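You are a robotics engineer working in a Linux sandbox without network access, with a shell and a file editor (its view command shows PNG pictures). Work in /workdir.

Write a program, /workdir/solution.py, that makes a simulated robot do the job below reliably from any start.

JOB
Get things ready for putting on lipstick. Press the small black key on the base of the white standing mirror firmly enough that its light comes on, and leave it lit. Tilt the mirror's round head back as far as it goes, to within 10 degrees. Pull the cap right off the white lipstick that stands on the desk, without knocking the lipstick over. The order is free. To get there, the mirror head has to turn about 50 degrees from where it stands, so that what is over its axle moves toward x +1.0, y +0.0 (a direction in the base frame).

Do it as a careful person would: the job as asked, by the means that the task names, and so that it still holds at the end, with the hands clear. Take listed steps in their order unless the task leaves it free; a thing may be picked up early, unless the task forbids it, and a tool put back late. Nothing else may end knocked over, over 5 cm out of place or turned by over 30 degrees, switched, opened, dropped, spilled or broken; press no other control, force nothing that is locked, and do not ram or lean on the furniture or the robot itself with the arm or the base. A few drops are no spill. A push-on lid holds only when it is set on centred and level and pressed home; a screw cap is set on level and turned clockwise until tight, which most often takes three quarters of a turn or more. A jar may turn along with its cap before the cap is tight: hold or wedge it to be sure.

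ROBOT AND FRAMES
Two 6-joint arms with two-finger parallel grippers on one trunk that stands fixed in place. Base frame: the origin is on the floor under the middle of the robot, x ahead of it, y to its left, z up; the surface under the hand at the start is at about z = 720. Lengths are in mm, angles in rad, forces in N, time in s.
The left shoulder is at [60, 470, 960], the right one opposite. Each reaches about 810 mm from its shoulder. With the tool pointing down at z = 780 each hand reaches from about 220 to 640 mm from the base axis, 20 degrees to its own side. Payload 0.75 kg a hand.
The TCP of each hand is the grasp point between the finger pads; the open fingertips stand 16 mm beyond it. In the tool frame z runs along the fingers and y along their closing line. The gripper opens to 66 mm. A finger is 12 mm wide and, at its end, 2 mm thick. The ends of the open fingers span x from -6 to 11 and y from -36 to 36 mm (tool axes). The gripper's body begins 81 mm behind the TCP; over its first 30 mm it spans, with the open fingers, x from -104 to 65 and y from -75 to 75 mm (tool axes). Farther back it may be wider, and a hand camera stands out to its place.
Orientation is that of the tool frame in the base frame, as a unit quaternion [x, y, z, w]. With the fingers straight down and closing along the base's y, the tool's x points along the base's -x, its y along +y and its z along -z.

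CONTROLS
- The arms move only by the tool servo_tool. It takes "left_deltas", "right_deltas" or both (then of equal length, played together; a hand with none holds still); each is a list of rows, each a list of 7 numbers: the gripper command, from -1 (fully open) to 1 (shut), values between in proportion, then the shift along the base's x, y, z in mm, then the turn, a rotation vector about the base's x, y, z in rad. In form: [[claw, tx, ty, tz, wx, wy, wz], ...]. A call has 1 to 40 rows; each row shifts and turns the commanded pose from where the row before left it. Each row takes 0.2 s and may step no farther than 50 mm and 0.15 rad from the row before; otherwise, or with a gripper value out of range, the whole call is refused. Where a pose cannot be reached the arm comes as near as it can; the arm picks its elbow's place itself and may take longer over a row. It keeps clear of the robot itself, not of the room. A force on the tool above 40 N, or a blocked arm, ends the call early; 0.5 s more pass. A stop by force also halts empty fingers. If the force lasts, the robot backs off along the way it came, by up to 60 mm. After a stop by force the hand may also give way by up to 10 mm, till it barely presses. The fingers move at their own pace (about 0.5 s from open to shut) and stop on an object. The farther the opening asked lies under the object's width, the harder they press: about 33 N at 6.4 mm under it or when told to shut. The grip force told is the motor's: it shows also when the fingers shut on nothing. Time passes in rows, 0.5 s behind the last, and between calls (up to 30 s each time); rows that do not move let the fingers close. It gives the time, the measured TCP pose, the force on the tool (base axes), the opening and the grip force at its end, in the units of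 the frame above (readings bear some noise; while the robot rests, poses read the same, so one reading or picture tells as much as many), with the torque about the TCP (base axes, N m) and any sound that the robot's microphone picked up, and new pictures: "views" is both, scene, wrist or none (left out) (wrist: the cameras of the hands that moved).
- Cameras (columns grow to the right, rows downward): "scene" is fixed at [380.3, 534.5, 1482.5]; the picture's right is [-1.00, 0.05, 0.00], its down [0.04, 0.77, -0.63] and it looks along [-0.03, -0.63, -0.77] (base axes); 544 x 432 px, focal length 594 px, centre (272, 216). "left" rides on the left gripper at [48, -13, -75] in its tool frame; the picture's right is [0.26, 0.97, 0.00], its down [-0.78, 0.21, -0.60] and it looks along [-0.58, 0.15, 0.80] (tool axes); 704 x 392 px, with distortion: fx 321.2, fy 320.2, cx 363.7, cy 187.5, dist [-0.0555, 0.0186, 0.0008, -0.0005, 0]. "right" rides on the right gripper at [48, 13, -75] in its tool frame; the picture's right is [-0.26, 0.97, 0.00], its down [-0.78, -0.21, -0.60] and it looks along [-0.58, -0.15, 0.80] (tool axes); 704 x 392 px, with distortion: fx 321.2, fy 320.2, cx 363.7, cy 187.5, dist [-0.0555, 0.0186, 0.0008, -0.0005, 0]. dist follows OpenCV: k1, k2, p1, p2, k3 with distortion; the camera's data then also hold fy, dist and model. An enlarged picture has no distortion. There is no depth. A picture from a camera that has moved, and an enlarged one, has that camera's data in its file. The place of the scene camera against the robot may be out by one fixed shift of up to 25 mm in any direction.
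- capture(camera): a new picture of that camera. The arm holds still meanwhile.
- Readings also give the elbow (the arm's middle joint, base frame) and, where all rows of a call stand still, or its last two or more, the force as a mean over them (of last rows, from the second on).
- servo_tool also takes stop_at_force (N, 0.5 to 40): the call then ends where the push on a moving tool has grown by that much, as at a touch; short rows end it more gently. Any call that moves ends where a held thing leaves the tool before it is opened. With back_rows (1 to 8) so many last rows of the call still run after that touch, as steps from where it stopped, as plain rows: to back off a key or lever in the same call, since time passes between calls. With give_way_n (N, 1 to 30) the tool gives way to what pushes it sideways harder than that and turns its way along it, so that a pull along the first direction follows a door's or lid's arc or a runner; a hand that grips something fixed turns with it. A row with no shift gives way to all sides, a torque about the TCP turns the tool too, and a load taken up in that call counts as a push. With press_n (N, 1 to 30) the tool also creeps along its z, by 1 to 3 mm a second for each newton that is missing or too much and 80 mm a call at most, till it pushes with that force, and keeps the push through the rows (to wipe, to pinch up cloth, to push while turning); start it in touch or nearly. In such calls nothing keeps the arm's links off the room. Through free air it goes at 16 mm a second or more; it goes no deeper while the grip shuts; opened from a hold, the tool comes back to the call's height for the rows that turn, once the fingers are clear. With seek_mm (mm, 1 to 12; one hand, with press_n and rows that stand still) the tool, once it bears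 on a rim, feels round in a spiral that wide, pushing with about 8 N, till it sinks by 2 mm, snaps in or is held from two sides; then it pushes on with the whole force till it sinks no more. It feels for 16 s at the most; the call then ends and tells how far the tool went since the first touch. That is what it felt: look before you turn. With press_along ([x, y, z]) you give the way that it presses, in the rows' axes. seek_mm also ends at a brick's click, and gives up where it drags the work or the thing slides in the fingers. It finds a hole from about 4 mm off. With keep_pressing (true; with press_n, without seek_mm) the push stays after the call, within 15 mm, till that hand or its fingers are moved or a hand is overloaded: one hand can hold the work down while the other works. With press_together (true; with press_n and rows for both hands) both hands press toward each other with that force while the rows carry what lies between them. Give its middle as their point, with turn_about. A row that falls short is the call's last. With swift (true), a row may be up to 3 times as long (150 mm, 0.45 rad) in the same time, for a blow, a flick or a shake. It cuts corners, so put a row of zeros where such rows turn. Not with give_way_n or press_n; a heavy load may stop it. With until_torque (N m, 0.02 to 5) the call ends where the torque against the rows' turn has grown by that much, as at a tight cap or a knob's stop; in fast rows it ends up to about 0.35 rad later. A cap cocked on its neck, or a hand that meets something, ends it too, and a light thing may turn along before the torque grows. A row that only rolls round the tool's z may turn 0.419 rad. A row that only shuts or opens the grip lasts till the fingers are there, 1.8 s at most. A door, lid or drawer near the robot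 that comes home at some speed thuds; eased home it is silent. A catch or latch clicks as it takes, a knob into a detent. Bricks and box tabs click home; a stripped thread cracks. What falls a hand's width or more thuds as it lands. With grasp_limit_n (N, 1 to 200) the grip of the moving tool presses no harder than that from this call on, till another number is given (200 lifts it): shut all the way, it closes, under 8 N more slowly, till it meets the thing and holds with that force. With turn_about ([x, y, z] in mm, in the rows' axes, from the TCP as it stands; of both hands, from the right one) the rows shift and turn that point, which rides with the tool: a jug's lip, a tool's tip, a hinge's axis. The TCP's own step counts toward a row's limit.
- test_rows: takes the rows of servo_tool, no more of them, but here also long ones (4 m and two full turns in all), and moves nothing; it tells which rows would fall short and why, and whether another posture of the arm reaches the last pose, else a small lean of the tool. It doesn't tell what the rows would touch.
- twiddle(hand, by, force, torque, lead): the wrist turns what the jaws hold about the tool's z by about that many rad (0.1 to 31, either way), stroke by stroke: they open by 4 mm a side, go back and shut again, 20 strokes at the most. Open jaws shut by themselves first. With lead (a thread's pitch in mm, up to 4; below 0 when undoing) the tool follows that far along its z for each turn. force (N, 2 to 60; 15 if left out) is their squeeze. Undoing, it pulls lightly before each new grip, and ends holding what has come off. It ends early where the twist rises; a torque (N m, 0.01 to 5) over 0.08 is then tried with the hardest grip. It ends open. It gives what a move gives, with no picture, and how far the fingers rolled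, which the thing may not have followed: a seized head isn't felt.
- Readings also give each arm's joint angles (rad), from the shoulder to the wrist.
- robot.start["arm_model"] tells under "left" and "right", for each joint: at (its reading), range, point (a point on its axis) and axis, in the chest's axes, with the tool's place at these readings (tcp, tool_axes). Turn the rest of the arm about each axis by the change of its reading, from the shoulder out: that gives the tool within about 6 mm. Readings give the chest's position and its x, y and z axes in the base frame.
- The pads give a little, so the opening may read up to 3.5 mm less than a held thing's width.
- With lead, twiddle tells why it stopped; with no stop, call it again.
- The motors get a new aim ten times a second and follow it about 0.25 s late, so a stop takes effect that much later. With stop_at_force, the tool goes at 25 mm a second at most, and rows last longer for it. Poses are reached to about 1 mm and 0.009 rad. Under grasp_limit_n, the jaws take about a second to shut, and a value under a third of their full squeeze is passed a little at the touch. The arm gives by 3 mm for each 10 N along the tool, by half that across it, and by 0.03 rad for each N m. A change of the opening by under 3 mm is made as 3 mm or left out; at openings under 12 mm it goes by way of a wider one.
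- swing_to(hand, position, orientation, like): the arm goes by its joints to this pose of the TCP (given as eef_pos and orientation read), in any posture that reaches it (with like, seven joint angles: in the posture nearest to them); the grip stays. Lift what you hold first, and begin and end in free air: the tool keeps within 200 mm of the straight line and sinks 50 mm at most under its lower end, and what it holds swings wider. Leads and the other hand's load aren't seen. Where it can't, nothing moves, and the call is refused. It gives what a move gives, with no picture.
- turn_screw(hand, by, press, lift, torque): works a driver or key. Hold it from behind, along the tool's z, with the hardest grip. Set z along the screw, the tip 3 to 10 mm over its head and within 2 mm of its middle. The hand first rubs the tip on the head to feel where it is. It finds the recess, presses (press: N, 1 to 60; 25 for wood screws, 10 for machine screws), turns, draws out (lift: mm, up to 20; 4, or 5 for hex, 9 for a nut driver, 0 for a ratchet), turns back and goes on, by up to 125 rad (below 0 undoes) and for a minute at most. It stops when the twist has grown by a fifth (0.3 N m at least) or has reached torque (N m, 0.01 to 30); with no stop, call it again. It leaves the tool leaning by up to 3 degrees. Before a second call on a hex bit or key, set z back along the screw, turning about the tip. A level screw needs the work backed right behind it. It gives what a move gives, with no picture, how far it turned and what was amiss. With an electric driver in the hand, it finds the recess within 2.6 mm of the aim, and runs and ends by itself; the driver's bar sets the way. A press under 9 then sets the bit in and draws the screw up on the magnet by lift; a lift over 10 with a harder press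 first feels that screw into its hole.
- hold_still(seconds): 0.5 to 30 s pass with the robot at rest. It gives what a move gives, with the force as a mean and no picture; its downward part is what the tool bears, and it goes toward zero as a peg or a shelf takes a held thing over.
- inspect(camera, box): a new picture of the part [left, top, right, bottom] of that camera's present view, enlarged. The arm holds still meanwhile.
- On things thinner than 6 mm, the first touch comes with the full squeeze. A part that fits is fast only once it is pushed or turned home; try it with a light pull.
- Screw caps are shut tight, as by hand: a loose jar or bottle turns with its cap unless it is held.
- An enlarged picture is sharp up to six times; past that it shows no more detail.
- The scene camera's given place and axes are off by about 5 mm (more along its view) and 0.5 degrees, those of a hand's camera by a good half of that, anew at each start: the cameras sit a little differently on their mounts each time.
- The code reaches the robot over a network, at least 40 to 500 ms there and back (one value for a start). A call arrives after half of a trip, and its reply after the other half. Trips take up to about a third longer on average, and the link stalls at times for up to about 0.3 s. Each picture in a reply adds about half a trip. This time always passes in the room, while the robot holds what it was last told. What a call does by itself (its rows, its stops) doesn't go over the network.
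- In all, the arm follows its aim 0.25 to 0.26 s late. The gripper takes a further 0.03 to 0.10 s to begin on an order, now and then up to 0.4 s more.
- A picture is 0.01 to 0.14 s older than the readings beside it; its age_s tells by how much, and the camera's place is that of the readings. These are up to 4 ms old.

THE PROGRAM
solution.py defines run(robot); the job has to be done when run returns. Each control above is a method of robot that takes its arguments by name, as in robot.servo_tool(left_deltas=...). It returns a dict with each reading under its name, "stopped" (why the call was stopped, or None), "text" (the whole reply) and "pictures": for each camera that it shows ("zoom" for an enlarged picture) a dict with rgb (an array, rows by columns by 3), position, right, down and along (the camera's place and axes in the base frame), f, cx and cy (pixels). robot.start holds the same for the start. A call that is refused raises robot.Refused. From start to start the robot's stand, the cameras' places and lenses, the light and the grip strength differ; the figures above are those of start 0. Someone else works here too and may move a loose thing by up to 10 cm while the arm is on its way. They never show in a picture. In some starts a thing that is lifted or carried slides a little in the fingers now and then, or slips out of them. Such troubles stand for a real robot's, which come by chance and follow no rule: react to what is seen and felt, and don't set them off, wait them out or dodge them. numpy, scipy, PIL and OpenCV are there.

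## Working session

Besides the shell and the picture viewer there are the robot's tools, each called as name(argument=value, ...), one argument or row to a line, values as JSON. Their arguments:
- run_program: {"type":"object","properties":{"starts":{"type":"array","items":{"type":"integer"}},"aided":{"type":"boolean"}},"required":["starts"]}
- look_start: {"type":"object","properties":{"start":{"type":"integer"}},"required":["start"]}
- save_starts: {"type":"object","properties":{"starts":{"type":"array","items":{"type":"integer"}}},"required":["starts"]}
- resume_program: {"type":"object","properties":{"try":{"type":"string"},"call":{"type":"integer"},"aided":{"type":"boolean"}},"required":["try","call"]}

Start 0 reads:
t: 0.0
left_eef_pos: [290.9, 202.8, 1119.9]
left_orientation: [0.0, 1.0, 0.003, -0.004]
left_ft_force: [0.6, -1.2, 0.9]
left_wrist_torque: [0.02, 0.02, -0.02]
left_opening: 65.9
left_gripper_force: 0.1
left_joint angles: [0.857, 0.005, 0.0, 1.363, 0.002, 1.784, 0.857]
left_elbow: [99.9, 424.0, 1260.0]
right_eef_pos: [352.3, -37.1, 1033.8]
right_orientation: [-0.001, 1.0, -0.006, -0.004]
right_ft_force: [-0.4, -1.0, -0.5]
right_wrist_torque: [0.04, 0.0, 0.04]
right_opening: 65.9
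right_gripper_force: 0.0
right_joint angles: [0.977, 0.686, 0.0, 0.62, 0.002, 1.852, 0.976]
right_elbow: [192.2, -274.0, 1155.0]
chest position: [0.1, 0.1, 960.1]
chest axes: [[1.0, 0.0, 0.0], [0.0, 1.0, 0.0], [0.0, 0.0, 1.0]]
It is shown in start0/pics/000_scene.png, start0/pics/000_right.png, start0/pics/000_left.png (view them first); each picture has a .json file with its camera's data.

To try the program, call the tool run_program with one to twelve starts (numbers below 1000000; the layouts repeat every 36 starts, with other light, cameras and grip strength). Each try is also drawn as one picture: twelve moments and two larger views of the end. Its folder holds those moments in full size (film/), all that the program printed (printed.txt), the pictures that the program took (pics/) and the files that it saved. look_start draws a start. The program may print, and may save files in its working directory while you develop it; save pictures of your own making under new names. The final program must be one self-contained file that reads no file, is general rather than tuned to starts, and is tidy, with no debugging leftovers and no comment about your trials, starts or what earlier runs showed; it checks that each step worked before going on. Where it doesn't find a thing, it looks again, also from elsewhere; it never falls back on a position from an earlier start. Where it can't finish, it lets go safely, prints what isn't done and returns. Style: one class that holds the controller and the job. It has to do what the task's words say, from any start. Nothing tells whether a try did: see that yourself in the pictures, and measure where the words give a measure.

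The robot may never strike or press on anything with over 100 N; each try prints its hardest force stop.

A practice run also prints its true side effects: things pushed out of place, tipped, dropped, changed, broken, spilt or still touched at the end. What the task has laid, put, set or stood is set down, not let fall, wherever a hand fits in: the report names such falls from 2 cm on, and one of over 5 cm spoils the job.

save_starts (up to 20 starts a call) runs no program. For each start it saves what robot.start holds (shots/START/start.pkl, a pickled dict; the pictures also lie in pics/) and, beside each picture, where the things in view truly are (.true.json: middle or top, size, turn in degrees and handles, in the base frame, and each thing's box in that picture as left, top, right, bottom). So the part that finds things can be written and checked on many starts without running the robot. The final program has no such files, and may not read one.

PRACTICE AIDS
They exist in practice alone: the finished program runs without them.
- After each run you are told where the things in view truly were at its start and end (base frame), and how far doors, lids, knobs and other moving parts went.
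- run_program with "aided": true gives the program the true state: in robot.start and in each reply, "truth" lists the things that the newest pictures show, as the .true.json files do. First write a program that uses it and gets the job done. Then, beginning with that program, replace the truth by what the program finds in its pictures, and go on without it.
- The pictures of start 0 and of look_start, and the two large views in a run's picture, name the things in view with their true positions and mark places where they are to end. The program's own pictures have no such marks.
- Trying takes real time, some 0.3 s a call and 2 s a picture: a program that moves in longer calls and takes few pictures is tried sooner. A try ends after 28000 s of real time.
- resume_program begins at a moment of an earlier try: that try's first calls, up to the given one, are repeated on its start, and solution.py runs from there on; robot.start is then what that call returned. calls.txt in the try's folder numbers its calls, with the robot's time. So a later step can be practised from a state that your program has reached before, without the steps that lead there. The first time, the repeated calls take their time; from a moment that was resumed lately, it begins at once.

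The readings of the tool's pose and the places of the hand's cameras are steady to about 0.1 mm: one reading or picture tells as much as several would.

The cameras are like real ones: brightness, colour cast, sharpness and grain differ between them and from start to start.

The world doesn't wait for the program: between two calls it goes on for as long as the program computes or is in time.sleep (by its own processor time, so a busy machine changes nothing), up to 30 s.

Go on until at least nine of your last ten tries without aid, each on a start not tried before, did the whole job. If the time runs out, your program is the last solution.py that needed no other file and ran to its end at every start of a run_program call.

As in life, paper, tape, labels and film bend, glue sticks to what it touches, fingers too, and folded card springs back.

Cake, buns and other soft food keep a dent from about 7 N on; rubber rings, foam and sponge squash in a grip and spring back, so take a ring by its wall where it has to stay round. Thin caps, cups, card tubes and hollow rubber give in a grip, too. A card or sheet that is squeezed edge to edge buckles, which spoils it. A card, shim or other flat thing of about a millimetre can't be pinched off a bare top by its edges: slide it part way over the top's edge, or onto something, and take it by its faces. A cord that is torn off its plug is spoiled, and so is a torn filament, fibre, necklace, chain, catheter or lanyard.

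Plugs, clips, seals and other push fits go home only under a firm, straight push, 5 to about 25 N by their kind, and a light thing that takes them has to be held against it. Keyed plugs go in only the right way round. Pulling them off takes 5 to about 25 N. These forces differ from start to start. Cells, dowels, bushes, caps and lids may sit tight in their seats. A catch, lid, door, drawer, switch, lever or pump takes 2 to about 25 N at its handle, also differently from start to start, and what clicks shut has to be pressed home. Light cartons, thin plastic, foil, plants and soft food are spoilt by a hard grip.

```bash
cd /workdir; ls -laR . | head -50; cat start0/pics/*.json; nproc; free -g; python3 -c "import numpy, scipy, cv2, PIL; print(numpy.__version__, scipy.__version__, cv2.__version__)"
```

```text
.:
total 16
drwxr-xr-x  4 agent agent 4096 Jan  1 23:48 .
drwxr-xr-x 22 root  root  4096 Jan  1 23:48 ..
drwxr-xr-x  2 agent agent 4096 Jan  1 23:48 pics
drwxr-xr-x  3 agent agent 4096 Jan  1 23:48 start0

./pics:
total 8
drwxr-xr-x 2 agent agent 4096 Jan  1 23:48 .
drwxr-xr-x 4 agent agent 4096 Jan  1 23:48 ..

./start0:
total 12
drwxr-xr-x 3 agent agent 4096 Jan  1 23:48 .
drwxr-xr-x 4 agent agent 4096 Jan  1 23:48 ..
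drwxr-xr-x 2 agent agent 4096 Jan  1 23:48 pics

./start0/pics:
total 1032
drwxr-xr-x 2 agent agent   4096 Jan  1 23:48 .
drwxr-xr-x 3 agent agent   4096 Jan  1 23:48 ..
-rw-r--r-- 1 agent agent    273 Jan  1  1970 000_left.json
-rw-r--r-- 1 agent agent 353069 Jan  1  1970 000_left.png
-rw-r--r-- 1 agent agent    276 Jan  1  1970 000_right.json
-rw-r--r-- 1 agent agent 394482 Jan  1  1970 000_right.png
-rw-r--r-- 1 agent agent    193 Jan  1  1970 000_scene.json
-rw-r--r-- 1 agent agent 279819 Jan  1  1970 000_scene.png
{"position": [243.9, 190.6, 1194.5], "right": [-0.2539, 0.9672, 0.0088], "down": [0.7808, 0.1997, 0.592], "along": [0.5708, 0.1571, -0.806], "f": 321.2, "cx": 363.7, "cy": 187.5, "fy": 320.2, "dist": [-0.0555, 0.0186, 0.0008, -0.0005, 0], "model": "radial", "age_s": 0.078}{"position": [304.8, -24.8, 1109.1], "right": [0.2559, 0.9666, -0.0138], "down": [0.781, -0.1983, 0.5922], "along": [0.5697, -0.1623, -0.8057], "f": 321.2, "cx": 363.7, "cy": 187.5, "fy": 320.2, "dist": [-0.0555, 0.0186, 0.0008, -0.0005, 0], "model": "radial", "age_s": 0.108}{"position": [380.3, 534.5, 1482.5], "right": [-0.9988, 0.048, 0.0], "down": [0.0372, 0.7729, -0.6334], "along": [-0.0304, -0.6327, -0.7738], "f": 593.5, "cx": 272.0, "cy": 216.0, "age_s": 0.1}2
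               total        used        free      shared  buff/cache   available
Mem:               3           0           3           0           0           3
Swap:              0           0           0
2.3.5 1.16.1 4.12.0
```

View /workdir/start0/pics/000_scene.png

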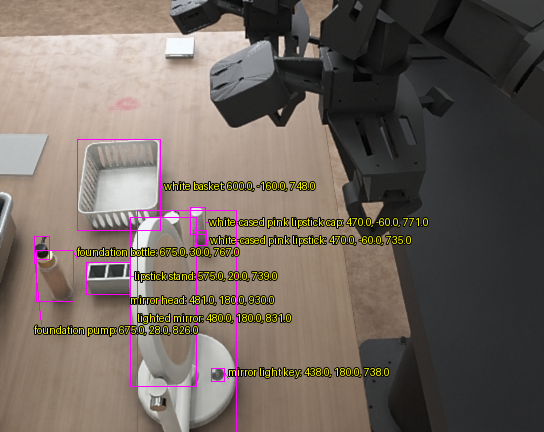

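View /workdir/start0/pics/000_right.png

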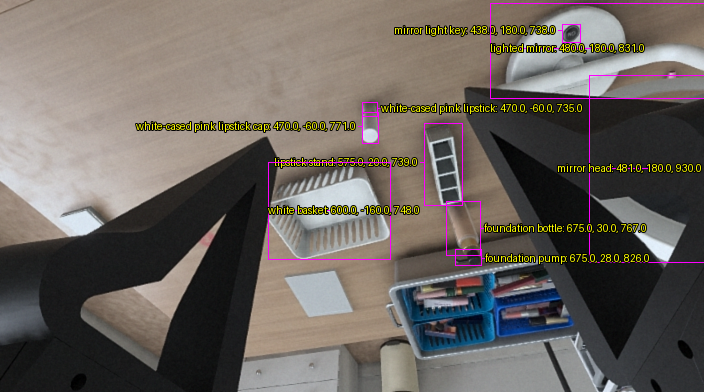

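View /workdir/start0/pics/000_left.png

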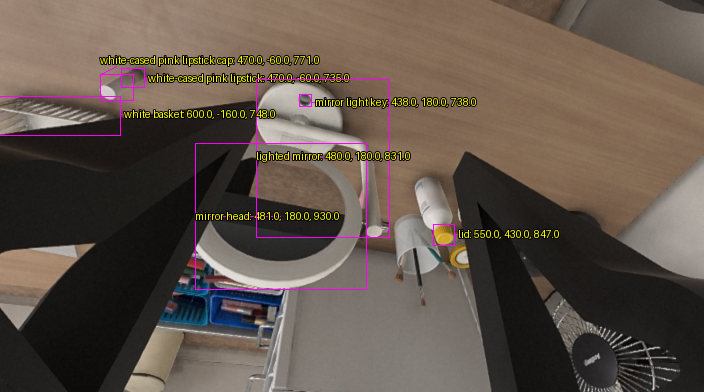

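save_starts(
  starts=[0,1,2,3,4,5,6,7,8,9,10,11,12,13,14,15,16,17,18,19],
)

```text
shots/0: start.pkl, pics/000_scene.true.json, pics/000_right.true.json, pics/000_left.true.json
shots/1: start.pkl, pics/000_scene.true.json, pics/000_right.true.json, pics/000_left.true.json
shots/2: start.pkl, pics/000_scene.true.json, pics/000_right.true.json, pics/000_left.true.json
shots/3: start.pkl, pics/000_scene.true.json, pics/000_right.true.json, pics/000_left.true.json
shots/4: start.pkl, pics/000_scene.true.json, pics/000_right.true.json, pics/000_left.true.json
shots/5: start.pkl, pics/000_scene.true.json, pics/000_right.true.json, pics/000_left.true.json
shots/6: start.pkl, pics/000_scene.true.json, pics/000_right.true.json, pics/000_left.true.json
shots/7: start.pkl, pics/000_scene.true.json, pics/000_right.true.json, pics/000_left.true.json
shots/8: start.pkl, pics/000_scene.true.json, pics/000_right.true.json, pics/000_left.true.json
shots/9: start.pkl, pics/000_scene.true.json, pics/000_right.true.json, pics/000_left.true.json
shots/10: start.pkl, pics/000_scene.true.json, pics/000_right.true.json, pics/000_left.true.json
shots/11: start.pkl, pics/000_scene.true.json, pics/000_right.true.json, pics/000_left.true.json
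shots/12: start.pkl, pics/000_scene.true.json, pics/000_right.true.json, pics/000_left.true.json
shots/13: start.pkl, pics/000_scene.true.json, pics/000_right.true.json, pics/000_left.true.json
shots/14: start.pkl, pics/000_scene.true.json, pics/000_right.true.json, pics/000_left.true.json
shots/15: start.pkl, pics/000_scene.true.json, pics/000_right.true.json, pics/000_left.true.json
shots/16: start.pkl, pics/000_scene.true.json, pics/000_right.true.json, pics/000_left.true.json
shots/17: start.pkl, pics/000_scene.true.json, pics/000_right.true.json, pics/000_left.true.json
shots/18: start.pkl, pics/000_scene.true.json, pics/000_right.true.json, pics/000_left.true.json
shots/19: start.pkl, pics/000_scene.true.json, pics/000_right.true.json, pics/000_left.true.json
```

```bash
cd /workdir; ls shots/0 shots/0/pics; cat shots/0/pics/000_scene.true.json; echo; python3 -c "
import pickle
d=pickle.load(open('shots/0/start.pkl','rb'))
for k,v in d.items():
    if k=='pictures':
        for c,p in v.items(): print(c,{a:(b if a!='rgb' else b.shape) for a,b in p.items()})
    else: print(k,':',v)
"
```

```text
shots/0:
pics
start.pkl

shots/0/pics:
000_left.json
000_left.png
000_left.true.json
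000_right.json
000_right.png
000_right.true.json
000_scene.json
000_scene.png
000_scene.true.json
{"time_s": 0.0, "things": [{"name": "mirror light key", "centre": [438.0, 180.0, 738.0], "handles": [[438.0, 180.0, 739.0]], "moves": "slides", "axis": [0.0, 0.0, -1.0], "now": -0.0, "shut_open": [0.0, 2.0], "box": [211, 368, 224, 381]}, {"name": "mirror head", "centre": [481.0, 180.0, 930.0], "moves": "turns", "axis": [0.0, 1.0, 0.0], "pivot": [480.0, 180.0, 930.0], "now": 10.0, "shut_open": [-10.0, 60.0], "box": [130, 217, 196, 386]}, {"name": "white-cased pink lipstick", "centre": [470.0, -60.0, 735.0], "size": [18.0, 18.0, 29.0], "yaw": 0.0, "tilt": 0, "foot_top_z": [720.0, 749.0], "box": [193, 230, 206, 245]}, {"name": "white-cased pink lipstick cap", "centre": [470.0, -60.0, 771.0], "size": [18.0, 18.0, 44.0], "yaw": 0.0, "tilt": 0, "foot_top_z": [749.0, 793.0], "box": [190, 207, 205, 234]}, {"name": "lighted mirror", "centre": [480.0, 180.0, 831.0], "size": [242.0, 132.0, 222.0], "yaw": -90.0, "tilt": 0, "foot_top_z": [720.0, 942.0], "box": [137, 210, 236, 432]}, {"name": "lipstick stand", "centre": [575.0, 20.0, 739.0], "size": [111.0, 30.0, 38.0], "yaw": 0.0, "tilt": 0, "foot_top_z": [720.0, 758.0], "box": [86, 262, 130, 294]}, {"name": "foundation pump", "centre": [675.0, 28.0, 826.0], "handles": [[675.0, 30.0, 834.0]], "moves": "slides", "axis": [0.0, 0.0, -1.0], "now": -0.0, "shut_open": [0.0, 5.0], "box": [34, 236, 49, 259]}, {"name": "white basket", "centre": [600.0, -160.0, 748.0], "size": [125.0, 159.0, 56.0], "yaw": 3.0, "tilt": 0, "foot_top_z": [720.0, 776.0], "box": [77, 139, 160, 230]}, {"name": "foundation bottle", "centre": [675.0, 30.0, 767.0], "size": [31.0, 31.0, 94.0], "yaw": 0.0, "tilt": 0, "foot_top_z": [720.0, 814.0], "box": [36, 250, 73, 301]},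 {"name": "lid", "centre": [550.0, 430.0, 847.0], "size": [28.0, 28.0, 18.0], "yaw": 80.0, "tilt": 0, "foot_top_z": [838.0, 856.0]}]}
stopped : None
text : t: 0.0
left_eef_pos: [290.9, 202.8, 1119.9]
left_orientation: [0.0, 1.0, 0.003, -0.004]
left_ft_force: [0.6, -1.2, 0.9]
left_wrist_torque: [0.02, 0.02, -0.02]
left_opening: 65.9
left_gripper_force: 0.1
left_joint angles: [0.857, 0.005, 0.0, 1.363, 0.002, 1.784, 0.857]
left_elbow: [99.9, 424.0, 1260.0]
right_eef_pos: [352.3, -37.1, 1033.8]
right_orientation: [-0.001, 1.0, -0.006, -0.004]
right_ft_force: [-0.4, -1.0, -0.5]
right_wrist_torque: [0.04, 0.0, 0.04]
right_opening: 65.9
right_gripper_force: 0.0
right_joint angles: [0.977, 0.686, 0.0, 0.62, 0.002, 1.852, 0.976]
right_elbow: [192.2, -274.0, 1155.0]
chest position: [0.1, 0.1, 960.1]
chest axes: [[1.0, 0.0, 0.0], [0.0, 1.0, 0.0], [0.0, 0.0, 1.0]]
t : 0.0
left_eef_pos : [290.9, 202.8, 1119.9]
left_orientation : [0.0, 1.0, 0.003, -0.004]
left_ft_force : [0.6, -1.2, 0.9]
left_wrist_torque : [0.02, 0.02, -0.02]
left_opening : 65.9
left_gripper_force : 0.1
left_joint angles : [0.857, 0.005, 0.0, 1.363, 0.002, 1.784, 0.857]
left_elbow : [99.9, 424.0, 1260.0]
right_eef_pos : [352.3, -37.1, 1033.8]
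right_orientation : [-0.001, 1.0, -0.006, -0.004]
right_ft_force : [-0.4, -1.0, -0.5]
right_wrist_torque : [0.04, 0.0, 0.04]
right_opening : 65.9
right_gripper_force : 0.0
right_joint angles : [0.977, 0.686, 0.0, 0.62, 0.002, 1.852, 0.976]
right_elbow : [192.2, -274.0, 1155.0]
chest position : [0.1, 0.1, 960.1]
chest axes : [[1.0, 0.0, 0.0], [0.0, 1.0, 0.0], [0.0, 0.0, 1.0]]
scene {'position': array([ 380.3,  534.5, 1482.5]), 'right': array([-0.9988,  0.048 ,  0.    ]), 'down': array([ 0.0372,  0.7729, -0.6334]), 'along': array([-0.0304, -0.6327, -0.7738]), 'f': 593.5, 'cx': 272.0, 'cy': 216.0, 'age_s': 0.1, 'rgb': (432, 544, 3)}
right {'position': array([ 304.8,  -24.8, 1109.1]), 'right': array([ 0.2559,  0.9666, -0.0138]), 'down': array([ 0.781 , -0.1983,  0.5922]), 'along': array([ 0.5697, -0.1623, -0.8057]), 'f': 321.2, 'cx': 363.7, 'cy': 187.5, 'fy': 320.2, 'dist': array([-0.0555,  0.0186,  0.0008, -0.0005,  0.    ]), 'model': 'radial', 'age_s': 0.108, 'rgb': (392, 704, 3)}
left {'position': array([ 243.9,  190.6, 1194.5]), 'right': array([-0.2539,  0.9672,  0.0088]), 'down': array([0.7808, 0.1997, 0.592 ]), 'along': array([ 0.5708,  0.1571, -0.806 ]), 'f': 321.2, 'cx': 363.7, 'cy': 187.5, 'fy': 320.2, 'dist': array([-0.0555,  0.0186,  0.0008, -0.0005,  0.    ]), 'model': 'radial', 'age_s': 0.078, 'rgb': (392, 704, 3)}
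arm_model : {'left': {'at': [0.85713, 0.00593, 0.0, 1.36328, 0.00209, 1.78285, 0.85626], 'range': [[-3.05433, 3.05433], [-1.81514, 1.22173], [0.0, 0.0], [0.03491, 3.10669], [-3.05433, 3.05433], [-1.8326, 2.19911], [-3.05433, 3.05433]], 'point': [[60.0, 470.0, -48.0], [60.0, 470.0, 0.0], [60.0, 470.0, 0.0], [100.2, 423.6, 299.6], [228.4, 275.5, 339.7], [292.6, 201.4, 359.7], [291.7, 202.1, 255.0]], 'axis': [[0.0, 0.0, -1.0], [0.7559, 0.6547, 0.0], [0.0, 0.0, 0.0], [0.7559, 0.6547, 0.0], [-0.6414, 0.7406, -0.2002], [0.7562, 0.6543, -0.0021], [0.0085, -0.0066, 0.9999]], 'slides': [False, False, False, False, False, False, False], 'tcp': [291.0, 202.8, 160.0], 'tool_axes': [[-1.0, 0.0004, 0.0077], [0.0005, 1.0, 0.0066], [-0.0077, 0.0066, -0.9999]]}, 'right': {'at': [0.97686, 0.68522, 0.0, 0.62012, 0.00087, 1.85197, 0.97477], 'range': [[-3.05433, 3.05433], [-1.81514, 1.22173], [0.0, 0.0], [0.03491, 3.10669], [-3.05433, 3.05433], [-1.8326, 2.19911], [-3.05433, 3.05433]], 'point': [[60.0, -470.0, -48.1], [60.0, -470.0, 0.0], [60.0, -470.0, 0.0], [192.1, -274.5, 194.6], [300.1, -114.5, 247.1], [354.1, -34.6, 273.4], [353.1, -35.9, 168.6]], 'axis': [[0.0, 0.0, 1.0], [-0.8287, 0.5597, 0.0], [0.0, 0.0, 0.0], [-0.8287, 0.5597, 0.0], [0.5401, 0.7997, 0.2625], [-0.8288, 0.5595, 0.0009], [-0.0094, -0.0124, -0.9999]], 'slides': [False, False, False, False, False, False, False], 'tcp': [352.3, -37.0, 73.6], 'tool_axes': [[-1.0, -0.0014, 0.0086], [-0.0015, 0.9999, -0.0124], [-0.0086, -0.0124, -0.9999]]}}
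```

save_starts(
  starts=[20,21,22,23,24,25,26,27,28,29,30,31,32,33,34,35],
)

```text
shots/20: start.pkl, pics/000_scene.true.json, pics/000_right.true.json, pics/000_left.true.json
shots/21: start.pkl, pics/000_scene.true.json, pics/000_right.true.json, pics/000_left.true.json
shots/22: start.pkl, pics/000_scene.true.json, pics/000_right.true.json, pics/000_left.true.json
shots/23: start.pkl, pics/000_scene.true.json, pics/000_right.true.json, pics/000_left.true.json
shots/24: start.pkl, pics/000_scene.true.json, pics/000_right.true.json, pics/000_left.true.json
shots/25: start.pkl, pics/000_scene.true.json, pics/000_right.true.json, pics/000_left.true.json
shots/26: start.pkl, pics/000_scene.true.json, pics/000_right.true.json, pics/000_left.true.json
shots/27: start.pkl, pics/000_scene.true.json, pics/000_right.true.json, pics/000_left.true.json
shots/28: start.pkl, pics/000_scene.true.json, pics/000_right.true.json, pics/000_left.true.json
shots/29: start.pkl, pics/000_scene.true.json, pics/000_right.true.json, pics/000_left.true.json
shots/30: start.pkl, pics/000_scene.true.json, pics/000_right.true.json, pics/000_left.true.json
shots/31: start.pkl, pics/000_scene.true.json, pics/000_right.true.json, pics/000_left.true.json
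shots/32: start.pkl, pics/000_scene.true.json, pics/000_right.true.json, pics/000_left.true.json
shots/33: start.pkl, pics/000_scene.true.json, pics/000_right.true.json, pics/000_left.true.json
shots/34: start.pkl, pics/000_scene.true.json, pics/000_right.true.json, pics/000_left.true.json
shots/35: start.pkl, pics/000_scene.true.json, pics/000_right.true.json, pics/000_left.true.json
```

```bash
cd /workdir; cat > tr.py <<'E'
import json,pickle,numpy as np
def truth(s):
    T={}
    for c in ('scene','left','right'):
        for t in json.load(open(f'shots/{s}/pics/000_{c}.true.json'))['things']:
            T.setdefault(t['name'],dict(t,cams=[]))['cams'].append(c[0])
    return T
def start(s): return pickle.load(open(f'shots/{s}/start.pkl','rb'))
E
python3 -c "
from tr import *
for s in range(36):
    T=truth(s); d=start(s)
    print('==',s,'L',d['left_eef_pos'],'R',d['right_eef_pos'],'cam',d['pictures']['scene']['position'], d['pictures']['scene']['along'],d['pictures']['scene']['f'])
    for n,t in T.items():
        if 'mirror' in n or 'lipstick' in n and 'stand' not in n: print('   ',n,t['centre'],t.get('size',''),t.get('yaw',''),t.get('axis',''),t.get('pivot',''),t.get('now',''),t.get('shut_open',''),t.get('foot_top_z',''),''.join(t['cams']))
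"
```

```text
== 0 L [290.9, 202.8, 1119.9] R [352.3, -37.1, 1033.8] cam [ 380.3  534.5 1482.5] [-0.0304 -0.6327 -0.7738] 593.5
    mirror light key [438.0, 180.0, 738.0]   [0.0, 0.0, -1.0]  -0.0 [0.0, 2.0]  slr
    mirror head [481.0, 180.0, 930.0]   [0.0, 1.0, 0.0] [480.0, 180.0, 930.0] 10.0 [-10.0, 60.0]  slr
    white-cased pink lipstick [470.0, -60.0, 735.0] [18.0, 18.0, 29.0] 0.0     [720.0, 749.0] slr
    white-cased pink lipstick cap [470.0, -60.0, 771.0] [18.0, 18.0, 44.0] 0.0     [749.0, 793.0] slr
    lighted mirror [480.0, 180.0, 831.0] [242.0, 132.0, 222.0] -90.0     [720.0, 942.0] slr
== 1 L [355.5, 326.4, 1080.3] R [346.9, -66.0, 1034.5] cam [-101.   394.6 1491.6] [ 0.6034 -0.4269 -0.6735] 593.5
    mirror light key [388.0, 180.0, 738.0]   [0.0, 0.0, -1.0]  -0.0 [0.0, 2.0]  slr
    mirror head [431.0, 180.0, 930.0]   [0.0, 1.0, 0.0] [430.0, 180.0, 930.0] 10.0 [-10.0, 60.0]  slr
    white-cased pink lipstick [420.0, -60.0, 735.0] [18.0, 18.0, 29.0] 0.0     [720.0, 749.0] slr
    white-cased pink lipstick cap [420.0, -60.0, 771.0] [18.0, 18.0, 44.0] 0.0     [749.0, 793.0] slr
    lighted mirror [430.0, 180.0, 831.0] [242.0, 132.0, 222.0] -90.0     [720.0, 942.0] slr
== 2 L [267.0, 115.0, 1073.9] R [268.9, -109.0, 1073.7] cam [ 869.5 -255.5 1290.3] [-0.7874  0.3353 -0.5172] 513.2
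    mirror light key [388.0, 80.0, 738.0]   [0.0, 0.0, -1.0]  -0.0 [0.0, 2.0]  slr
    mirror head [431.0, 80.0, 930.0]   [0.0, 1.0, 0.0] [430.0, 80.0, 930.0] 10.0 [-10.0, 60.0]  slr
    white-cased pink lipstick [420.0, -160.0, 735.0] [18.0, 18.0, 29.0] 0.0     [720.0, 749.0] slr
    white-cased pink lipstick cap [420.0, -160.0, 771.0] [18.0, 18.0, 44.0] 0.0     [749.0, 793.0] slr
    lighted mirror [430.0, 80.0, 831.0] [242.0, 132.0, 222.0] -90.0     [720.0, 942.0] slr
== 3 L [296.6, 194.5, 1136.9] R [345.9, -76.0, 1034.5] cam [ 264.2  609.3 1353.9] [ 0.0607 -0.8097 -0.5837] 593.5
    mirror light key [388.0, 130.0, 738.0]   [0.0, 0.0, -1.0]  -0.0 [0.0, 2.0]  slr
    mirror head [431.0, 130.0, 930.0]   [0.0, 1.0, 0.0] [430.0, 130.0, 930.0] 10.0 [-10.0, 60.0]  slr
    white-cased pink lipstick [420.0, -110.0, 735.0] [18.0, 18.0, 29.0] 0.0     [720.0, 749.0] slr
    white-cased pink lipstick cap [420.0, -110.0, 771.0] [18.0, 18.0, 44.0] 0.0     [749.0, 793.0] slr
    lighted mirror [430.0, 130.0, 831.0] [242.0, 132.0, 222.0] -90.0     [720.0, 942.0] slr
== 4 L [380.9, 316.1, 1064.4] R [346.1, -75.1, 1034.1] cam [-241.8  479.1 1775.5] [ 0.5752 -0.381  -0.7239] 593.5
    mirror light key [438.0, 180.0, 738.0]   [0.0, 0.0, -1.0]  -0.0 [0.0, 2.0]  slr
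    mirror head [481.0, 180.0, 930.0]   [0.0, 1.0, 0.0] [480.0, 180.0, 930.0] 10.0 [-10.0, 60.0]  slr
    white-cased pink lipstick [470.0, -60.0, 735.0] [18.0, 18.0, 29.0] 0.0     [720.0, 749.0] slr
    white-cased pink lipstick cap [470.0, -60.0, 771.0] [18.0, 18.0, 44.0] 0.0     [749.0, 793.0] slr
    lighted mirror [480.0, 180.0, 831.0] [242.0, 132.0, 222.0] -90.0     [720.0, 942.0] slr
== 5 L [287.6, 208.4, 1147.6] R [351.9, -40.8, 1034.0] cam [ 906.1  171.8 1306.8] [-0.8422 -0.156  -0.5161] 580.1
    mirror light key [388.0, 180.0, 738.0]   [0.0, 0.0, -1.0]  -0.0 [0.0, 2.0]  slr
    mirror head [431.0, 180.0, 930.0]   [0.0, 1.0, 0.0] [430.0, 180.0, 930.0] 10.0 [-10.0, 60.0]  slr
    white-cased pink lipstick [420.0, -60.0, 735.0] [18.0, 18.0, 29.0] 0.0     [720.0, 749.0] slr
    white-cased pink lipstick cap [420.0, -60.0, 771.0] [18.0, 18.0, 44.0] 0.0     [749.0, 793.0] slr
    lighted mirror [430.0, 180.0, 831.0] [242.0, 132.0, 222.0] -90.0     [720.0, 942.0] slr
== 6 L [313.5, 165.6, 1088.3] R [277.9, -85.0, 1073.3] cam [1188.1 -102.1 1525.9] [-0.8265  0.1007 -0.5538] 593.5
    mirror light key [388.0, 80.0, 738.0]   [0.0, 0.0, -1.0]  -0.0 [0.0, 2.0]  slr
    mirror head [431.0, 80.0, 930.0]   [0.0, 1.0, 0.0] [430.0, 80.0, 930.0] 10.0 [-10.0, 60.0]  slr
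    white-cased pink lipstick [420.0, -160.0, 735.0] [18.0, 18.0, 29.0] 0.0     [720.0, 749.0] slr
    white-cased pink lipstick cap [420.0, -160.0, 771.0] [18.0, 18.0, 44.0] 0.0     [749.0, 793.0] slr
    lighted mirror [430.0, 80.0, 831.0] [242.0, 132.0, 222.0] -90.0     [720.0, 942.0] slr
== 7 L [336.0, 249.9, 1079.6] R [276.2, -89.8, 1095.3] cam [ -13.1  348.  1544.5] [ 0.4574 -0.4487 -0.7677] 593.5
    mirror light key [388.0, 130.0, 738.0]   [0.0, 0.0, -1.0]  -0.0 [0.0, 2.0]  slr
    mirror head [431.0, 130.0, 930.0]   [0.0, 1.0, 0.0] [430.0, 130.0, 930.0] 10.0 [-10.0, 60.0]  slr
    white-cased pink lipstick [420.0, -110.0, 735.0] [18.0, 18.0, 29.0] 0.0     [720.0, 749.0] slr
    white-cased pink lipstick cap [420.0, -110.0, 771.0] [18.0, 18.0, 44.0] 0.0     [749.0, 793.0] slr
    lighted mirror [430.0, 130.0, 831.0] [242.0, 132.0, 222.0] -90.0     [720.0, 942.0] slr
== 8 L [307.1, 285.0, 1162.9] R [344.0, -84.6, 1034.6] cam [ -38.3  342.7 1504.4] [ 0.5764 -0.407  -0.7087] 593.5
    mirror light key [438.0, 180.0, 738.0]   [0.0, 0.0, -1.0]  -0.0 [0.0, 2.0]  slr
    mirror head [481.0, 180.0, 930.0]   [0.0, 1.0, 0.0] [480.0, 180.0, 930.0] 10.0 [-10.0, 60.0]  slr
    white-cased pink lipstick [470.0, -60.0, 735.0] [18.0, 18.0, 29.0] 0.0     [720.0, 749.0] slr
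    white-cased pink lipstick cap [470.0, -60.0, 771.0] [18.0, 18.0, 44.0] 0.0     [749.0, 793.0] slr
    lighted mirror [480.0, 180.0, 831.0] [242.0, 132.0, 222.0] -90.0     [720.0, 942.0] slr
== 9 L [322.6, 267.3, 1057.2] R [289.8, -22.9, 1079.3] cam [ 995.6  671.1 1467.3] [-0.641  -0.5678 -0.5165] 593.5
    mirror light key [388.0, 180.0, 738.0]   [0.0, 0.0, -1.0]  -0.0 [0.0, 2.0]  slr
    mirror head [431.0, 180.0, 930.0]   [0.0, 1.0, 0.0] [430.0, 180.0, 930.0] 10.0 [-10.0, 60.0]  slr
    white-cased pink lipstick [420.0, -60.0, 735.0] [18.0, 18.0, 29.0] 0.0     [720.0, 749.0] slr
    lighted mirror [430.0, 180.0, 831.0] [242.0, 132.0, 222.0] -90.0     [720.0, 942.0] slr
    white-cased pink lipstick cap [420.0, -60.0, 771.0] [18.0, 18.0, 44.0] 0.0     [749.0, 793.0] slr
== 10 L [362.0, 210.0, 1035.3] R [278.8, -81.4, 1067.7] cam [  58.6 -740.  1694.7] [ 0.2325  0.6972 -0.6781] 593.5
    mirror light key [388.0, 80.0, 738.0]   [0.0, 0.0, -1.0]  -0.0 [0.0, 2.0]  slr
    mirror head [431.0, 80.0, 930.0]   [0.0, 1.0, 0.0] [430.0, 80.0, 930.0] 10.0 [-10.0, 60.0]  slr
    white-cased pink lipstick [420.0, -160.0, 735.0] [18.0, 18.0, 29.0] 0.0     [720.0, 749.0] slr
    lighted mirror [430.0, 80.0, 831.0] [242.0, 132.0, 222.0] -90.0     [720.0, 942.0] slr
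    white-cased pink lipstick cap [420.0, -160.0, 771.0] [18.0, 18.0, 44.0] 0.0     [749.0, 793.0] slr
== 11 L [351.0, 229.0, 1081.8] R [341.2, -92.8, 1034.6] cam [-261.2  492.  1753. ] [ 0.5369 -0.4477 -0.7151] 593.5
    mirror light key [388.0, 130.0, 738.0]   [0.0, 0.0, -1.0]  -0.0 [0.0, 2.0]  slr
    mirror head [431.0, 130.0, 930.0]   [0.0, 1.0, 0.0] [430.0, 130.0, 930.0] 10.0 [-10.0, 60.0]  slr
    white-cased pink lipstick [420.0, -110.0, 735.0] [18.0, 18.0, 29.0] 0.0     [720.0, 749.0] slr
    white-cased pink lipstick cap [420.0, -110.0, 771.0] [18.0, 18.0, 44.0] 0.0     [749.0, 793.0] slr
    lighted mirror [430.0, 130.0, 831.0] [242.0, 132.0, 222.0] -90.0     [720.0, 942.0] slr
== 12 L [326.7, 262.3, 1102.2] R [283.4, -62.3, 1089.3] cam [ 374.8  593.3 1434.7] [-0.0228 -0.7005 -0.7133] 593.5
    mirror light key [438.0, 180.0, 738.0]   [0.0, 0.0, -1.0]  -0.0 [0.0, 2.0]  slr
    mirror head [481.0, 180.0, 930.0]   [0.0, 1.0, 0.0] [480.0, 180.0, 930.0] 10.0 [-10.0, 60.0]  slr
    white-cased pink lipstick [470.0, -60.0, 735.0] [18.0, 18.0, 29.0] 0.0     [720.0, 749.0] slr
    white-cased pink lipstick cap [470.0, -60.0, 771.0] [18.0, 18.0, 44.0] 0.0     [749.0, 793.0] slr
    lighted mirror [480.0, 180.0, 831.0] [242.0, 132.0, 222.0] -90.0     [720.0, 942.0] slr
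== 13 L [278.7, 219.9, 1144.2] R [352.7, -34.2, 1033.8] cam [ -10.2  401.7 1505.2] [ 0.4125 -0.4889 -0.7686] 593.5
    mirror light key [388.0, 180.0, 738.0]   [0.0, 0.0, -1.0]  -0.0 [0.0, 2.0]  slr
    mirror head [431.0, 180.0, 930.0]   [0.0, 1.0, 0.0] [430.0, 180.0, 930.0] 10.0 [-10.0, 60.0]  slr
    white-cased pink lipstick [420.0, -60.0, 735.0] [18.0, 18.0, 29.0] 0.0     [720.0, 749.0] slr
    white-cased pink lipstick cap [420.0, -60.0, 771.0] [18.0, 18.0, 44.0] 0.0     [749.0, 793.0] slr
    lighted mirror [430.0, 180.0, 831.0] [242.0, 132.0, 222.0] -90.0     [720.0, 942.0] slr
== 14 L [314.3, 166.0, 1113.9] R [321.6, -148.2, 1034.8] cam [ 897.7   30.5 1334.5] [-0.8337 -0.052  -0.5497] 574.4
    mirror light key [388.0, 80.0, 738.0]   [0.0, 0.0, -1.0]  -0.0 [0.0, 2.0]  slr
    mirror head [431.0, 80.0, 930.0]   [0.0, 1.0, 0.0] [430.0, 80.0, 930.0] 10.0 [-10.0, 60.0]  slr
    white-cased pink lipstick [420.0, -160.0, 735.0] [18.0, 18.0, 29.0] 0.0     [720.0, 749.0] slr
    white-cased pink lipstick cap [420.0, -160.0, 771.0] [18.0, 18.0, 44.0] 0.0     [749.0, 793.0] slr
    lighted mirror [430.0, 80.0, 831.0] [242.0, 132.0, 222.0] -90.0     [720.0, 942.0] slr
== 15 L [345.4, 235.6, 1060.5] R [284.7, -58.6, 1096.8] cam [-294.7  473.2 1749.8] [ 0.5709 -0.4235 -0.7033] 593.5
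    mirror light key [388.0, 130.0, 738.0]   [0.0, 0.0, -1.0]  -0.0 [0.0, 2.0]  slr
    mirror head [431.0, 130.0, 930.0]   [0.0, 1.0, 0.0] [430.0, 130.0, 930.0] 10.0 [-10.0, 60.0]  slr
    white-cased pink lipstick [420.0, -110.0, 735.0] [18.0, 18.0, 29.0] 0.0     [720.0, 749.0] slr
    lighted mirror [430.0, 130.0, 831.0] [242.0, 132.0, 222.0] -90.0     [720.0, 942.0] slr
    white-cased pink lipstick cap [420.0, -110.0, 771.0] [18.0, 18.0, 44.0] 0.0     [749.0, 793.0] slr
== 16 L [306.2, 285.8, 1135.9] R [288.3, -31.9, 1068.5] cam [ 280.9  588.4 1458.8] [ 0.1173 -0.6848 -0.7192] 593.5
    mirror light key [438.0, 180.0, 738.0]   [0.0, 0.0, -1.0]  -0.0 [0.0, 2.0]  slr
    mirror head [481.0, 180.0, 930.0]   [0.0, 1.0, 0.0] [480.0, 180.0, 930.0] 10.0 [-10.0, 60.0]  slr
    white-cased pink lipstick [470.0, -60.0, 735.0] [18.0, 18.0, 29.0] 0.0     [720.0, 749.0] slr
    white-cased pink lipstick cap [470.0, -60.0, 771.0] [18.0, 18.0, 44.0] 0.0     [749.0, 793.0] slr
    lighted mirror [480.0, 180.0, 831.0] [242.0, 132.0, 222.0] -90.0     [720.0, 942.0] slr
== 17 L [384.9, 312.5, 1090.1] R [350.6, -51.1, 1033.1] cam [ -41.9  417.2 1509.9] [ 0.5268 -0.4605 -0.7145] 593.5
    mirror light key [388.0, 180.0, 738.0]   [0.0, 0.0, -1.0]  -0.0 [0.0, 2.0]  slr
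    mirror head [431.0, 180.0, 930.0]   [0.0, 1.0, 0.0] [430.0, 180.0, 930.0] 10.0 [-10.0, 60.0]  slr
    white-cased pink lipstick [420.0, -60.0, 735.0] [18.0, 18.0, 29.0] 0.0     [720.0, 749.0] slr
    white-cased pink lipstick cap [420.0, -60.0, 771.0] [18.0, 18.0, 44.0] 0.0     [749.0, 793.0] slr
    lighted mirror [430.0, 180.0, 831.0] [242.0, 132.0, 222.0] -90.0     [720.0, 942.0] slr
== 18 L [313.1, 166.4, 1076.7] R [278.9, -80.6, 1086.6] cam [ 204.2 -452.7 1513.5] [ 0.1466  0.6424 -0.7522] 539.9
    mirror light key [388.0, 80.0, 738.0]   [0.0, 0.0, -1.0]  -0.0 [0.0, 2.0]  slr
    mirror head [431.0, 80.0, 930.0]   [0.0, 1.0, 0.0] [430.0, 80.0, 930.0] 10.0 [-10.0, 60.0]  slr
    white-cased pink lipstick [420.0, -160.0, 735.0] [18.0, 18.0, 29.0] 0.0     [720.0, 749.0] slr
    lighted mirror [430.0, 80.0, 831.0] [242.0, 132.0, 222.0] -90.0     [720.0, 942.0] slr
    white-cased pink lipstick cap [420.0, -160.0, 771.0] [18.0, 18.0, 44.0] 0.0     [749.0, 793.0] slr
== 19 L [281.1, 216.6, 1152.5] R [286.2, -50.9, 1087.5] cam [1131.3  208.  1580.3] [-0.7842 -0.1548 -0.6009] 593.5
    mirror light key [388.0, 130.0, 738.0]   [0.0, 0.0, -1.0]  -0.0 [0.0, 2.0]  slr
    mirror head [431.0, 130.0, 930.0]   [0.0, 1.0, 0.0] [430.0, 130.0, 930.0] 10.0 [-10.0, 60.0]  slr
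    white-cased pink lipstick [420.0, -110.0, 735.0] [18.0, 18.0, 29.0] 0.0     [720.0, 749.0] slr
    white-cased pink lipstick cap [420.0, -110.0, 771.0] [18.0, 18.0, 44.0] 0.0     [749.0, 793.0] slr
    lighted mirror [430.0, 130.0, 831.0] [242.0, 132.0, 222.0] -90.0     [720.0, 942.0] slr
== 20 L [312.1, 168.3, 1093.5] R [332.0, -123.9, 1034.8] cam [1071.6  215.1 1651.3] [-0.7178 -0.2131 -0.6629] 593.5
    mirror light key [388.0, 80.0, 738.0]   [0.0, 0.0, -1.0]  -0.0 [0.0, 2.0]  slr
    mirror head [431.0, 80.0, 930.0]   [0.0, 1.0, 0.0] [430.0, 80.0, 930.0] 10.0 [-10.0, 60.0]  slr
    white-cased pink lipstick [420.0, -160.0, 735.0] [18.0, 18.0, 29.0] 0.0     [720.0, 749.0] slr
    white-cased pink lipstick cap [420.0, -160.0, 771.0] [18.0, 18.0, 44.0] 0.0     [749.0, 793.0] slr
    lighted mirror [430.0, 80.0, 831.0] [242.0, 132.0, 222.0] -90.0     [720.0, 942.0] slr
== 21 L [308.0, 175.6, 1061.5] R [278.7, -80.5, 1077.3] cam [1161.1  326.9 1471.7] [-0.8053 -0.2982 -0.5125] 593.5
    mirror light key [388.0, 130.0, 738.0]   [0.0, 0.0, -1.0]  -0.0 [0.0, 2.0]  slr
    mirror head [431.0, 130.0, 930.0]   [0.0, 1.0, 0.0] [430.0, 130.0, 930.0] 10.0 [-10.0, 60.0]  slr
    white-cased pink lipstick [420.0, -110.0, 735.0] [18.0, 18.0, 29.0] 0.0     [720.0, 749.0] slr
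    lighted mirror [430.0, 130.0, 831.0] [242.0, 132.0, 222.0] -90.0     [720.0, 942.0] slr
    white-cased pink lipstick cap [420.0, -110.0, 771.0] [18.0, 18.0, 44.0] 0.0     [749.0, 793.0] slr
== 22 L [328.8, 133.9, 1035.1] R [328.9, -131.9, 1035.0] cam [1337.6 -213.2 1953.3] [-0.7065  0.1417 -0.6934] 593.5
    mirror light key [388.0, 80.0, 738.0]   [0.0, 0.0, -1.0]  -0.0 [0.0, 2.0]  slr
    mirror head [431.0, 80.0, 930.0]   [0.0, 1.0, 0.0] [430.0, 80.0, 930.0] 10.0 [-10.0, 60.0]  slr
    white-cased pink lipstick [420.0, -160.0, 735.0] [18.0, 18.0, 29.0] 0.0     [720.0, 749.0] slr
    white-cased pink lipstick cap [420.0, -160.0, 771.0] [18.0, 18.0, 44.0] 0.0     [749.0, 793.0] slr
    lighted mirror [430.0, 80.0, 831.0] [242.0, 132.0, 222.0] -90.0     [720.0, 942.0] slr
== 23 L [283.1, 213.6, 1123.8] R [283.3, -64.2, 1083.5] cam [ 873.3  132.9 1348. ] [-0.8109 -0.1338 -0.5697] 582.4
    mirror light key [388.0, 130.0, 738.0]   [0.0, 0.0, -1.0]  -0.0 [0.0, 2.0]  slr
    mirror head [431.0, 130.0, 930.0]   [0.0, 1.0, 0.0] [430.0, 130.0, 930.0] 10.0 [-10.0, 60.0]  slr
    white-cased pink lipstick [420.0, -110.0, 735.0] [18.0, 18.0, 29.0] 0.0     [720.0, 749.0] slr
    white-cased pink lipstick cap [420.0, -110.0, 771.0] [18.0, 18.0, 44.0] 0.0     [749.0, 793.0] slr
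    lighted mirror [430.0, 130.0, 831.0] [242.0, 132.0, 222.0] -90.0     [720.0, 942.0] slr
== 24 L [308.0, 176.6, 1108.6] R [335.5, -112.9, 1034.1] cam [  45.2   57.6 1638.9] [ 0.3888 -0.0814 -0.9177] 593.5
    mirror light key [388.0, 80.0, 738.0]   [0.0, 0.0, -1.0]  -0.0 [0.0, 2.0]  slr
    mirror head [431.0, 80.0, 930.0]   [0.0, 1.0, 0.0] [430.0, 80.0, 930.0] 10.0 [-10.0, 60.0]  slr
    white-cased pink lipstick [420.0, -160.0, 735.0] [18.0, 18.0, 29.0] 0.0     [720.0, 749.0] slr
    white-cased pink lipstick cap [420.0, -160.0, 771.0] [18.0, 18.0, 44.0] 0.0     [749.0, 793.0] slr
    lighted mirror [430.0, 80.0, 831.0] [242.0, 132.0, 222.0] -90.0     [720.0, 942.0] slr
== 25 L [304.2, 182.3, 1089.9] R [276.1, -89.1, 1062.2] cam [1117.7 -172.3 1585.9] [-0.7695  0.1759 -0.614 ] 593.5
    mirror light key [388.0, 130.0, 738.0]   [0.0, 0.0, -1.0]  -0.0 [0.0, 2.0]  slr
    mirror head [431.0, 130.0, 930.0]   [0.0, 1.0, 0.0] [430.0, 130.0, 930.0] 10.0 [-10.0, 60.0]  slr
    white-cased pink lipstick [420.0, -110.0, 735.0] [18.0, 18.0, 29.0] 0.0     [720.0, 749.0] slr
    white-cased pink lipstick cap [420.0, -110.0, 771.0] [18.0, 18.0, 44.0] 0.0     [749.0, 793.0] slr
    lighted mirror [430.0, 130.0, 831.0] [242.0, 132.0, 222.0] -90.0     [720.0, 942.0] slr
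== 26 L [318.1, 155.5, 1063.5] R [326.7, -136.0, 1034.5] cam [  -2.7  409.  1472.4] [ 0.3908 -0.5819 -0.7132] 593.5
    mirror light key [388.0, 80.0, 738.0]   [0.0, 0.0, -1.0]  -0.0 [0.0, 2.0]  slr
    mirror head [431.0, 80.0, 930.0]   [0.0, 1.0, 0.0] [430.0, 80.0, 930.0] 10.0 [-10.0, 60.0]  slr
    white-cased pink lipstick [420.0, -160.0, 735.0] [18.0, 18.0, 29.0] 0.0     [720.0, 749.0] slr
    white-cased pink lipstick cap [420.0, -160.0, 771.0] [18.0, 18.0, 44.0] 0.0     [749.0, 793.0] slr
    lighted mirror [430.0, 80.0, 831.0] [242.0, 132.0, 222.0] -90.0     [720.0, 942.0] slr
== 27 L [414.1, 286.3, 1036.2] R [338.3, -104.0, 1034.7] cam [1004.9 -413.8 1607.6] [-0.6379  0.4332 -0.6367] 593.5
    mirror light key [388.0, 130.0, 738.0]   [0.0, 0.0, -1.0]  -0.0 [0.0, 2.0]  slr
    mirror head [431.0, 130.0, 930.0]   [0.0, 1.0, 0.0] [430.0, 130.0, 930.0] 10.0 [-10.0, 60.0]  slr
    white-cased pink lipstick [420.0, -110.0, 735.0] [18.0, 18.0, 29.0] 0.0     [720.0, 749.0] slr
    white-cased pink lipstick cap [420.0, -110.0, 771.0] [18.0, 18.0, 44.0] 0.0     [749.0, 793.0] slr
    lighted mirror [430.0, 130.0, 831.0] [242.0, 132.0, 222.0] -90.0     [720.0, 942.0] slr
== 28 L [269.5, 107.0, 1100.9] R [330.2, -129.3, 1035.7] cam [ 258.   540.5 1380.1] [ 0.0673 -0.7799 -0.6223] 593.5
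    mirror light key [388.0, 80.0, 738.0]   [0.0, 0.0, -1.0]  -0.0 [0.0, 2.0]  slr
    mirror head [431.0, 80.0, 930.0]   [0.0, 1.0, 0.0] [430.0, 80.0, 930.0] 10.0 [-10.0, 60.0]  slr
    white-cased pink lipstick [420.0, -160.0, 735.0] [18.0, 18.0, 29.0] 0.0     [720.0, 749.0] slr
    white-cased pink lipstick cap [420.0, -160.0, 771.0] [18.0, 18.0, 44.0] 0.0     [749.0, 793.0] slr
    lighted mirror [430.0, 80.0, 831.0] [242.0, 132.0, 222.0] -90.0     [720.0, 942.0] slr
== 29 L [384.9, 274.2, 1056.5] R [341.2, -94.3, 1033.9] cam [ 845.   382.9 1302.3] [-0.7326 -0.4552 -0.5061] 592.0
    mirror light key [388.0, 130.0, 738.0]   [0.0, 0.0, -1.0]  -0.0 [0.0, 2.0]  slr
    mirror head [431.0, 130.0, 930.0]   [0.0, 1.0, 0.0] [430.0, 130.0, 930.0] 10.0 [-10.0, 60.0]  slr
    white-cased pink lipstick [420.0, -110.0, 735.0] [18.0, 18.0, 29.0] 0.0     [720.0, 749.0] slr
    white-cased pink lipstick cap [420.0, -110.0, 771.0] [18.0, 18.0, 44.0] 0.0     [749.0, 793.0] slr
    lighted mirror [430.0, 130.0, 831.0] [242.0, 132.0, 222.0] -90.0     [720.0, 942.0] slr
== 30 L [301.7, 185.9, 1102.5] R [346.4, -74.3, 1034.6] cam [ -71.5  279.8 1512.8] [ 0.4946 -0.3826 -0.7804] 593.5
    mirror light key [388.0, 130.0, 738.0]   [0.0, 0.0, -1.0]  -0.0 [0.0, 2.0]  slr
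    mirror head [431.0, 130.0, 930.0]   [0.0, 1.0, 0.0] [430.0, 130.0, 930.0] 10.0 [-10.0, 60.0]  slr
    white-cased pink lipstick [420.0, -110.0, 735.0] [18.0, 18.0, 29.0] 0.0     [720.0, 749.0] slr
    white-cased pink lipstick cap [420.0, -110.0, 771.0] [18.0, 18.0, 44.0] 0.0     [749.0, 793.0] slr
    lighted mirror [430.0, 130.0, 831.0] [242.0, 132.0, 222.0] -90.0     [720.0, 942.0] slr
== 31 L [343.7, 239.2, 1089.1] R [276.1, -89.6, 1089.5] cam [-354.   577.2 1630.3] [ 0.6158 -0.5152 -0.5961] 593.5
    mirror light key [388.0, 130.0, 738.0]   [0.0, 0.0, -1.0]  -0.0 [0.0, 2.0]  slr
    mirror head [431.0, 130.0, 930.0]   [0.0, 1.0, 0.0] [430.0, 130.0, 930.0] 10.0 [-10.0, 60.0]  slr
    white-cased pink lipstick [420.0, -110.0, 735.0] [18.0, 18.0, 29.0] 0.0     [720.0, 749.0] slr
    white-cased pink lipstick cap [420.0, -110.0, 771.0] [18.0, 18.0, 44.0] 0.0     [749.0, 793.0] slr
    lighted mirror [430.0, 130.0, 831.0] [242.0, 132.0, 222.0] -90.0     [720.0, 942.0] slr
== 32 L [351.0, 227.1, 1062.1] R [349.2, -57.5, 1033.8] cam [ -26.3  392.2 1500.6] [ 0.4717 -0.5178 -0.7137] 593.5
    mirror light key [388.0, 130.0, 738.0]   [0.0, 0.0, -1.0]  -0.0 [0.0, 2.0]  slr
    mirror head [431.0, 130.0, 930.0]   [0.0, 1.0, 0.0] [430.0, 130.0, 930.0] 10.0 [-10.0, 60.0]  slr
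    white-cased pink lipstick [420.0, -110.0, 735.0] [18.0, 18.0, 29.0] 0.0     [720.0, 749.0] slr
    white-cased pink lipstick cap [420.0, -110.0, 771.0] [18.0, 18.0, 44.0] 0.0     [749.0, 793.0] slr
    lighted mirror [430.0, 130.0, 831.0] [242.0, 132.0, 222.0] -90.0     [720.0, 942.0] slr
== 33 L [278.4, 219.9, 1139.8] R [349.2, -58.1, 1033.8] cam [ 874.8  -49.4 1353.6] [-0.7993  0.1258 -0.5877] 539.4
    mirror light key [388.0, 130.0, 738.0]   [0.0, 0.0, -1.0]  -0.0 [0.0, 2.0]  slr
    mirror head [431.0, 130.0, 930.0]   [0.0, 1.0, 0.0] [430.0, 130.0, 930.0] 10.0 [-10.0, 60.0]  slr
    white-cased pink lipstick [420.0, -110.0, 735.0] [18.0, 18.0, 29.0] 0.0     [720.0, 749.0] slr
    white-cased pink lipstick cap [420.0, -110.0, 771.0] [18.0, 18.0, 44.0] 0.0     [749.0, 793.0] slr
    lighted mirror [430.0, 130.0, 831.0] [242.0, 132.0, 222.0] -90.0     [720.0, 942.0] slr
== 34 L [300.2, 188.9, 1133.1] R [283.8, -60.9, 1097.5] cam [ -58.9  322.5 1498.8] [ 0.484  -0.4454 -0.7532] 593.5
    mirror light key [388.0, 130.0, 738.0]   [0.0, 0.0, -1.0]  -0.0 [0.0, 2.0]  slr
    mirror head [431.0, 130.0, 930.0]   [0.0, 1.0, 0.0] [430.0, 130.0, 930.0] 10.0 [-10.0, 60.0]  slr
    white-cased pink lipstick [420.0, -110.0, 735.0] [18.0, 18.0, 29.0] 0.0     [720.0, 749.0] slr
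    white-cased pink lipstick cap [420.0, -110.0, 771.0] [18.0, 18.0, 44.0] 0.0     [749.0, 793.0] slr
    lighted mirror [430.0, 130.0, 831.0] [242.0, 132.0, 222.0] -90.0     [720.0, 942.0] slr
== 35 L [398.0, 309.1, 1076.5] R [345.7, -76.2, 1033.9] cam [ 141.4  627.3 1432.7] [ 0.2514 -0.7361 -0.6285] 593.5
    mirror light key [388.0, 130.0, 738.0]   [0.0, 0.0, -1.0]  -0.0 [0.0, 2.0]  slr
    mirror head [431.0, 130.0, 930.0]   [0.0, 1.0, 0.0] [430.0, 130.0, 930.0] 10.0 [-10.0, 60.0]  slr
    white-cased pink lipstick [420.0, -110.0, 735.0] [18.0, 18.0, 29.0] 0.0     [720.0, 749.0] slr
    white-cased pink lipstick cap [420.0, -110.0, 771.0] [18.0, 18.0, 44.0] 0.0     [749.0, 793.0] slr
    lighted mirror [430.0, 130.0, 831.0] [242.0, 132.0, 222.0] -90.0     [720.0, 942.0] slr
```

```bash
cd /workdir; mkdir -p v; python3 -c "
from PIL import Image, ImageDraw
from tr import *
for k in range(3):
    W=Image.new('RGB',(544*4,432*3))
    for i in range(12):
        s=k*12+i
        im=Image.fromarray(start(s)['pictures']['scene']['rgb']); ImageDraw.Draw(im).text((5,5),str(s),fill=(255,255,0))
        W.paste(im,((i%4)*544,(i//4)*432))
    W.save(f'v/scenes{k}.png')
"
```

```text
(no output)
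```

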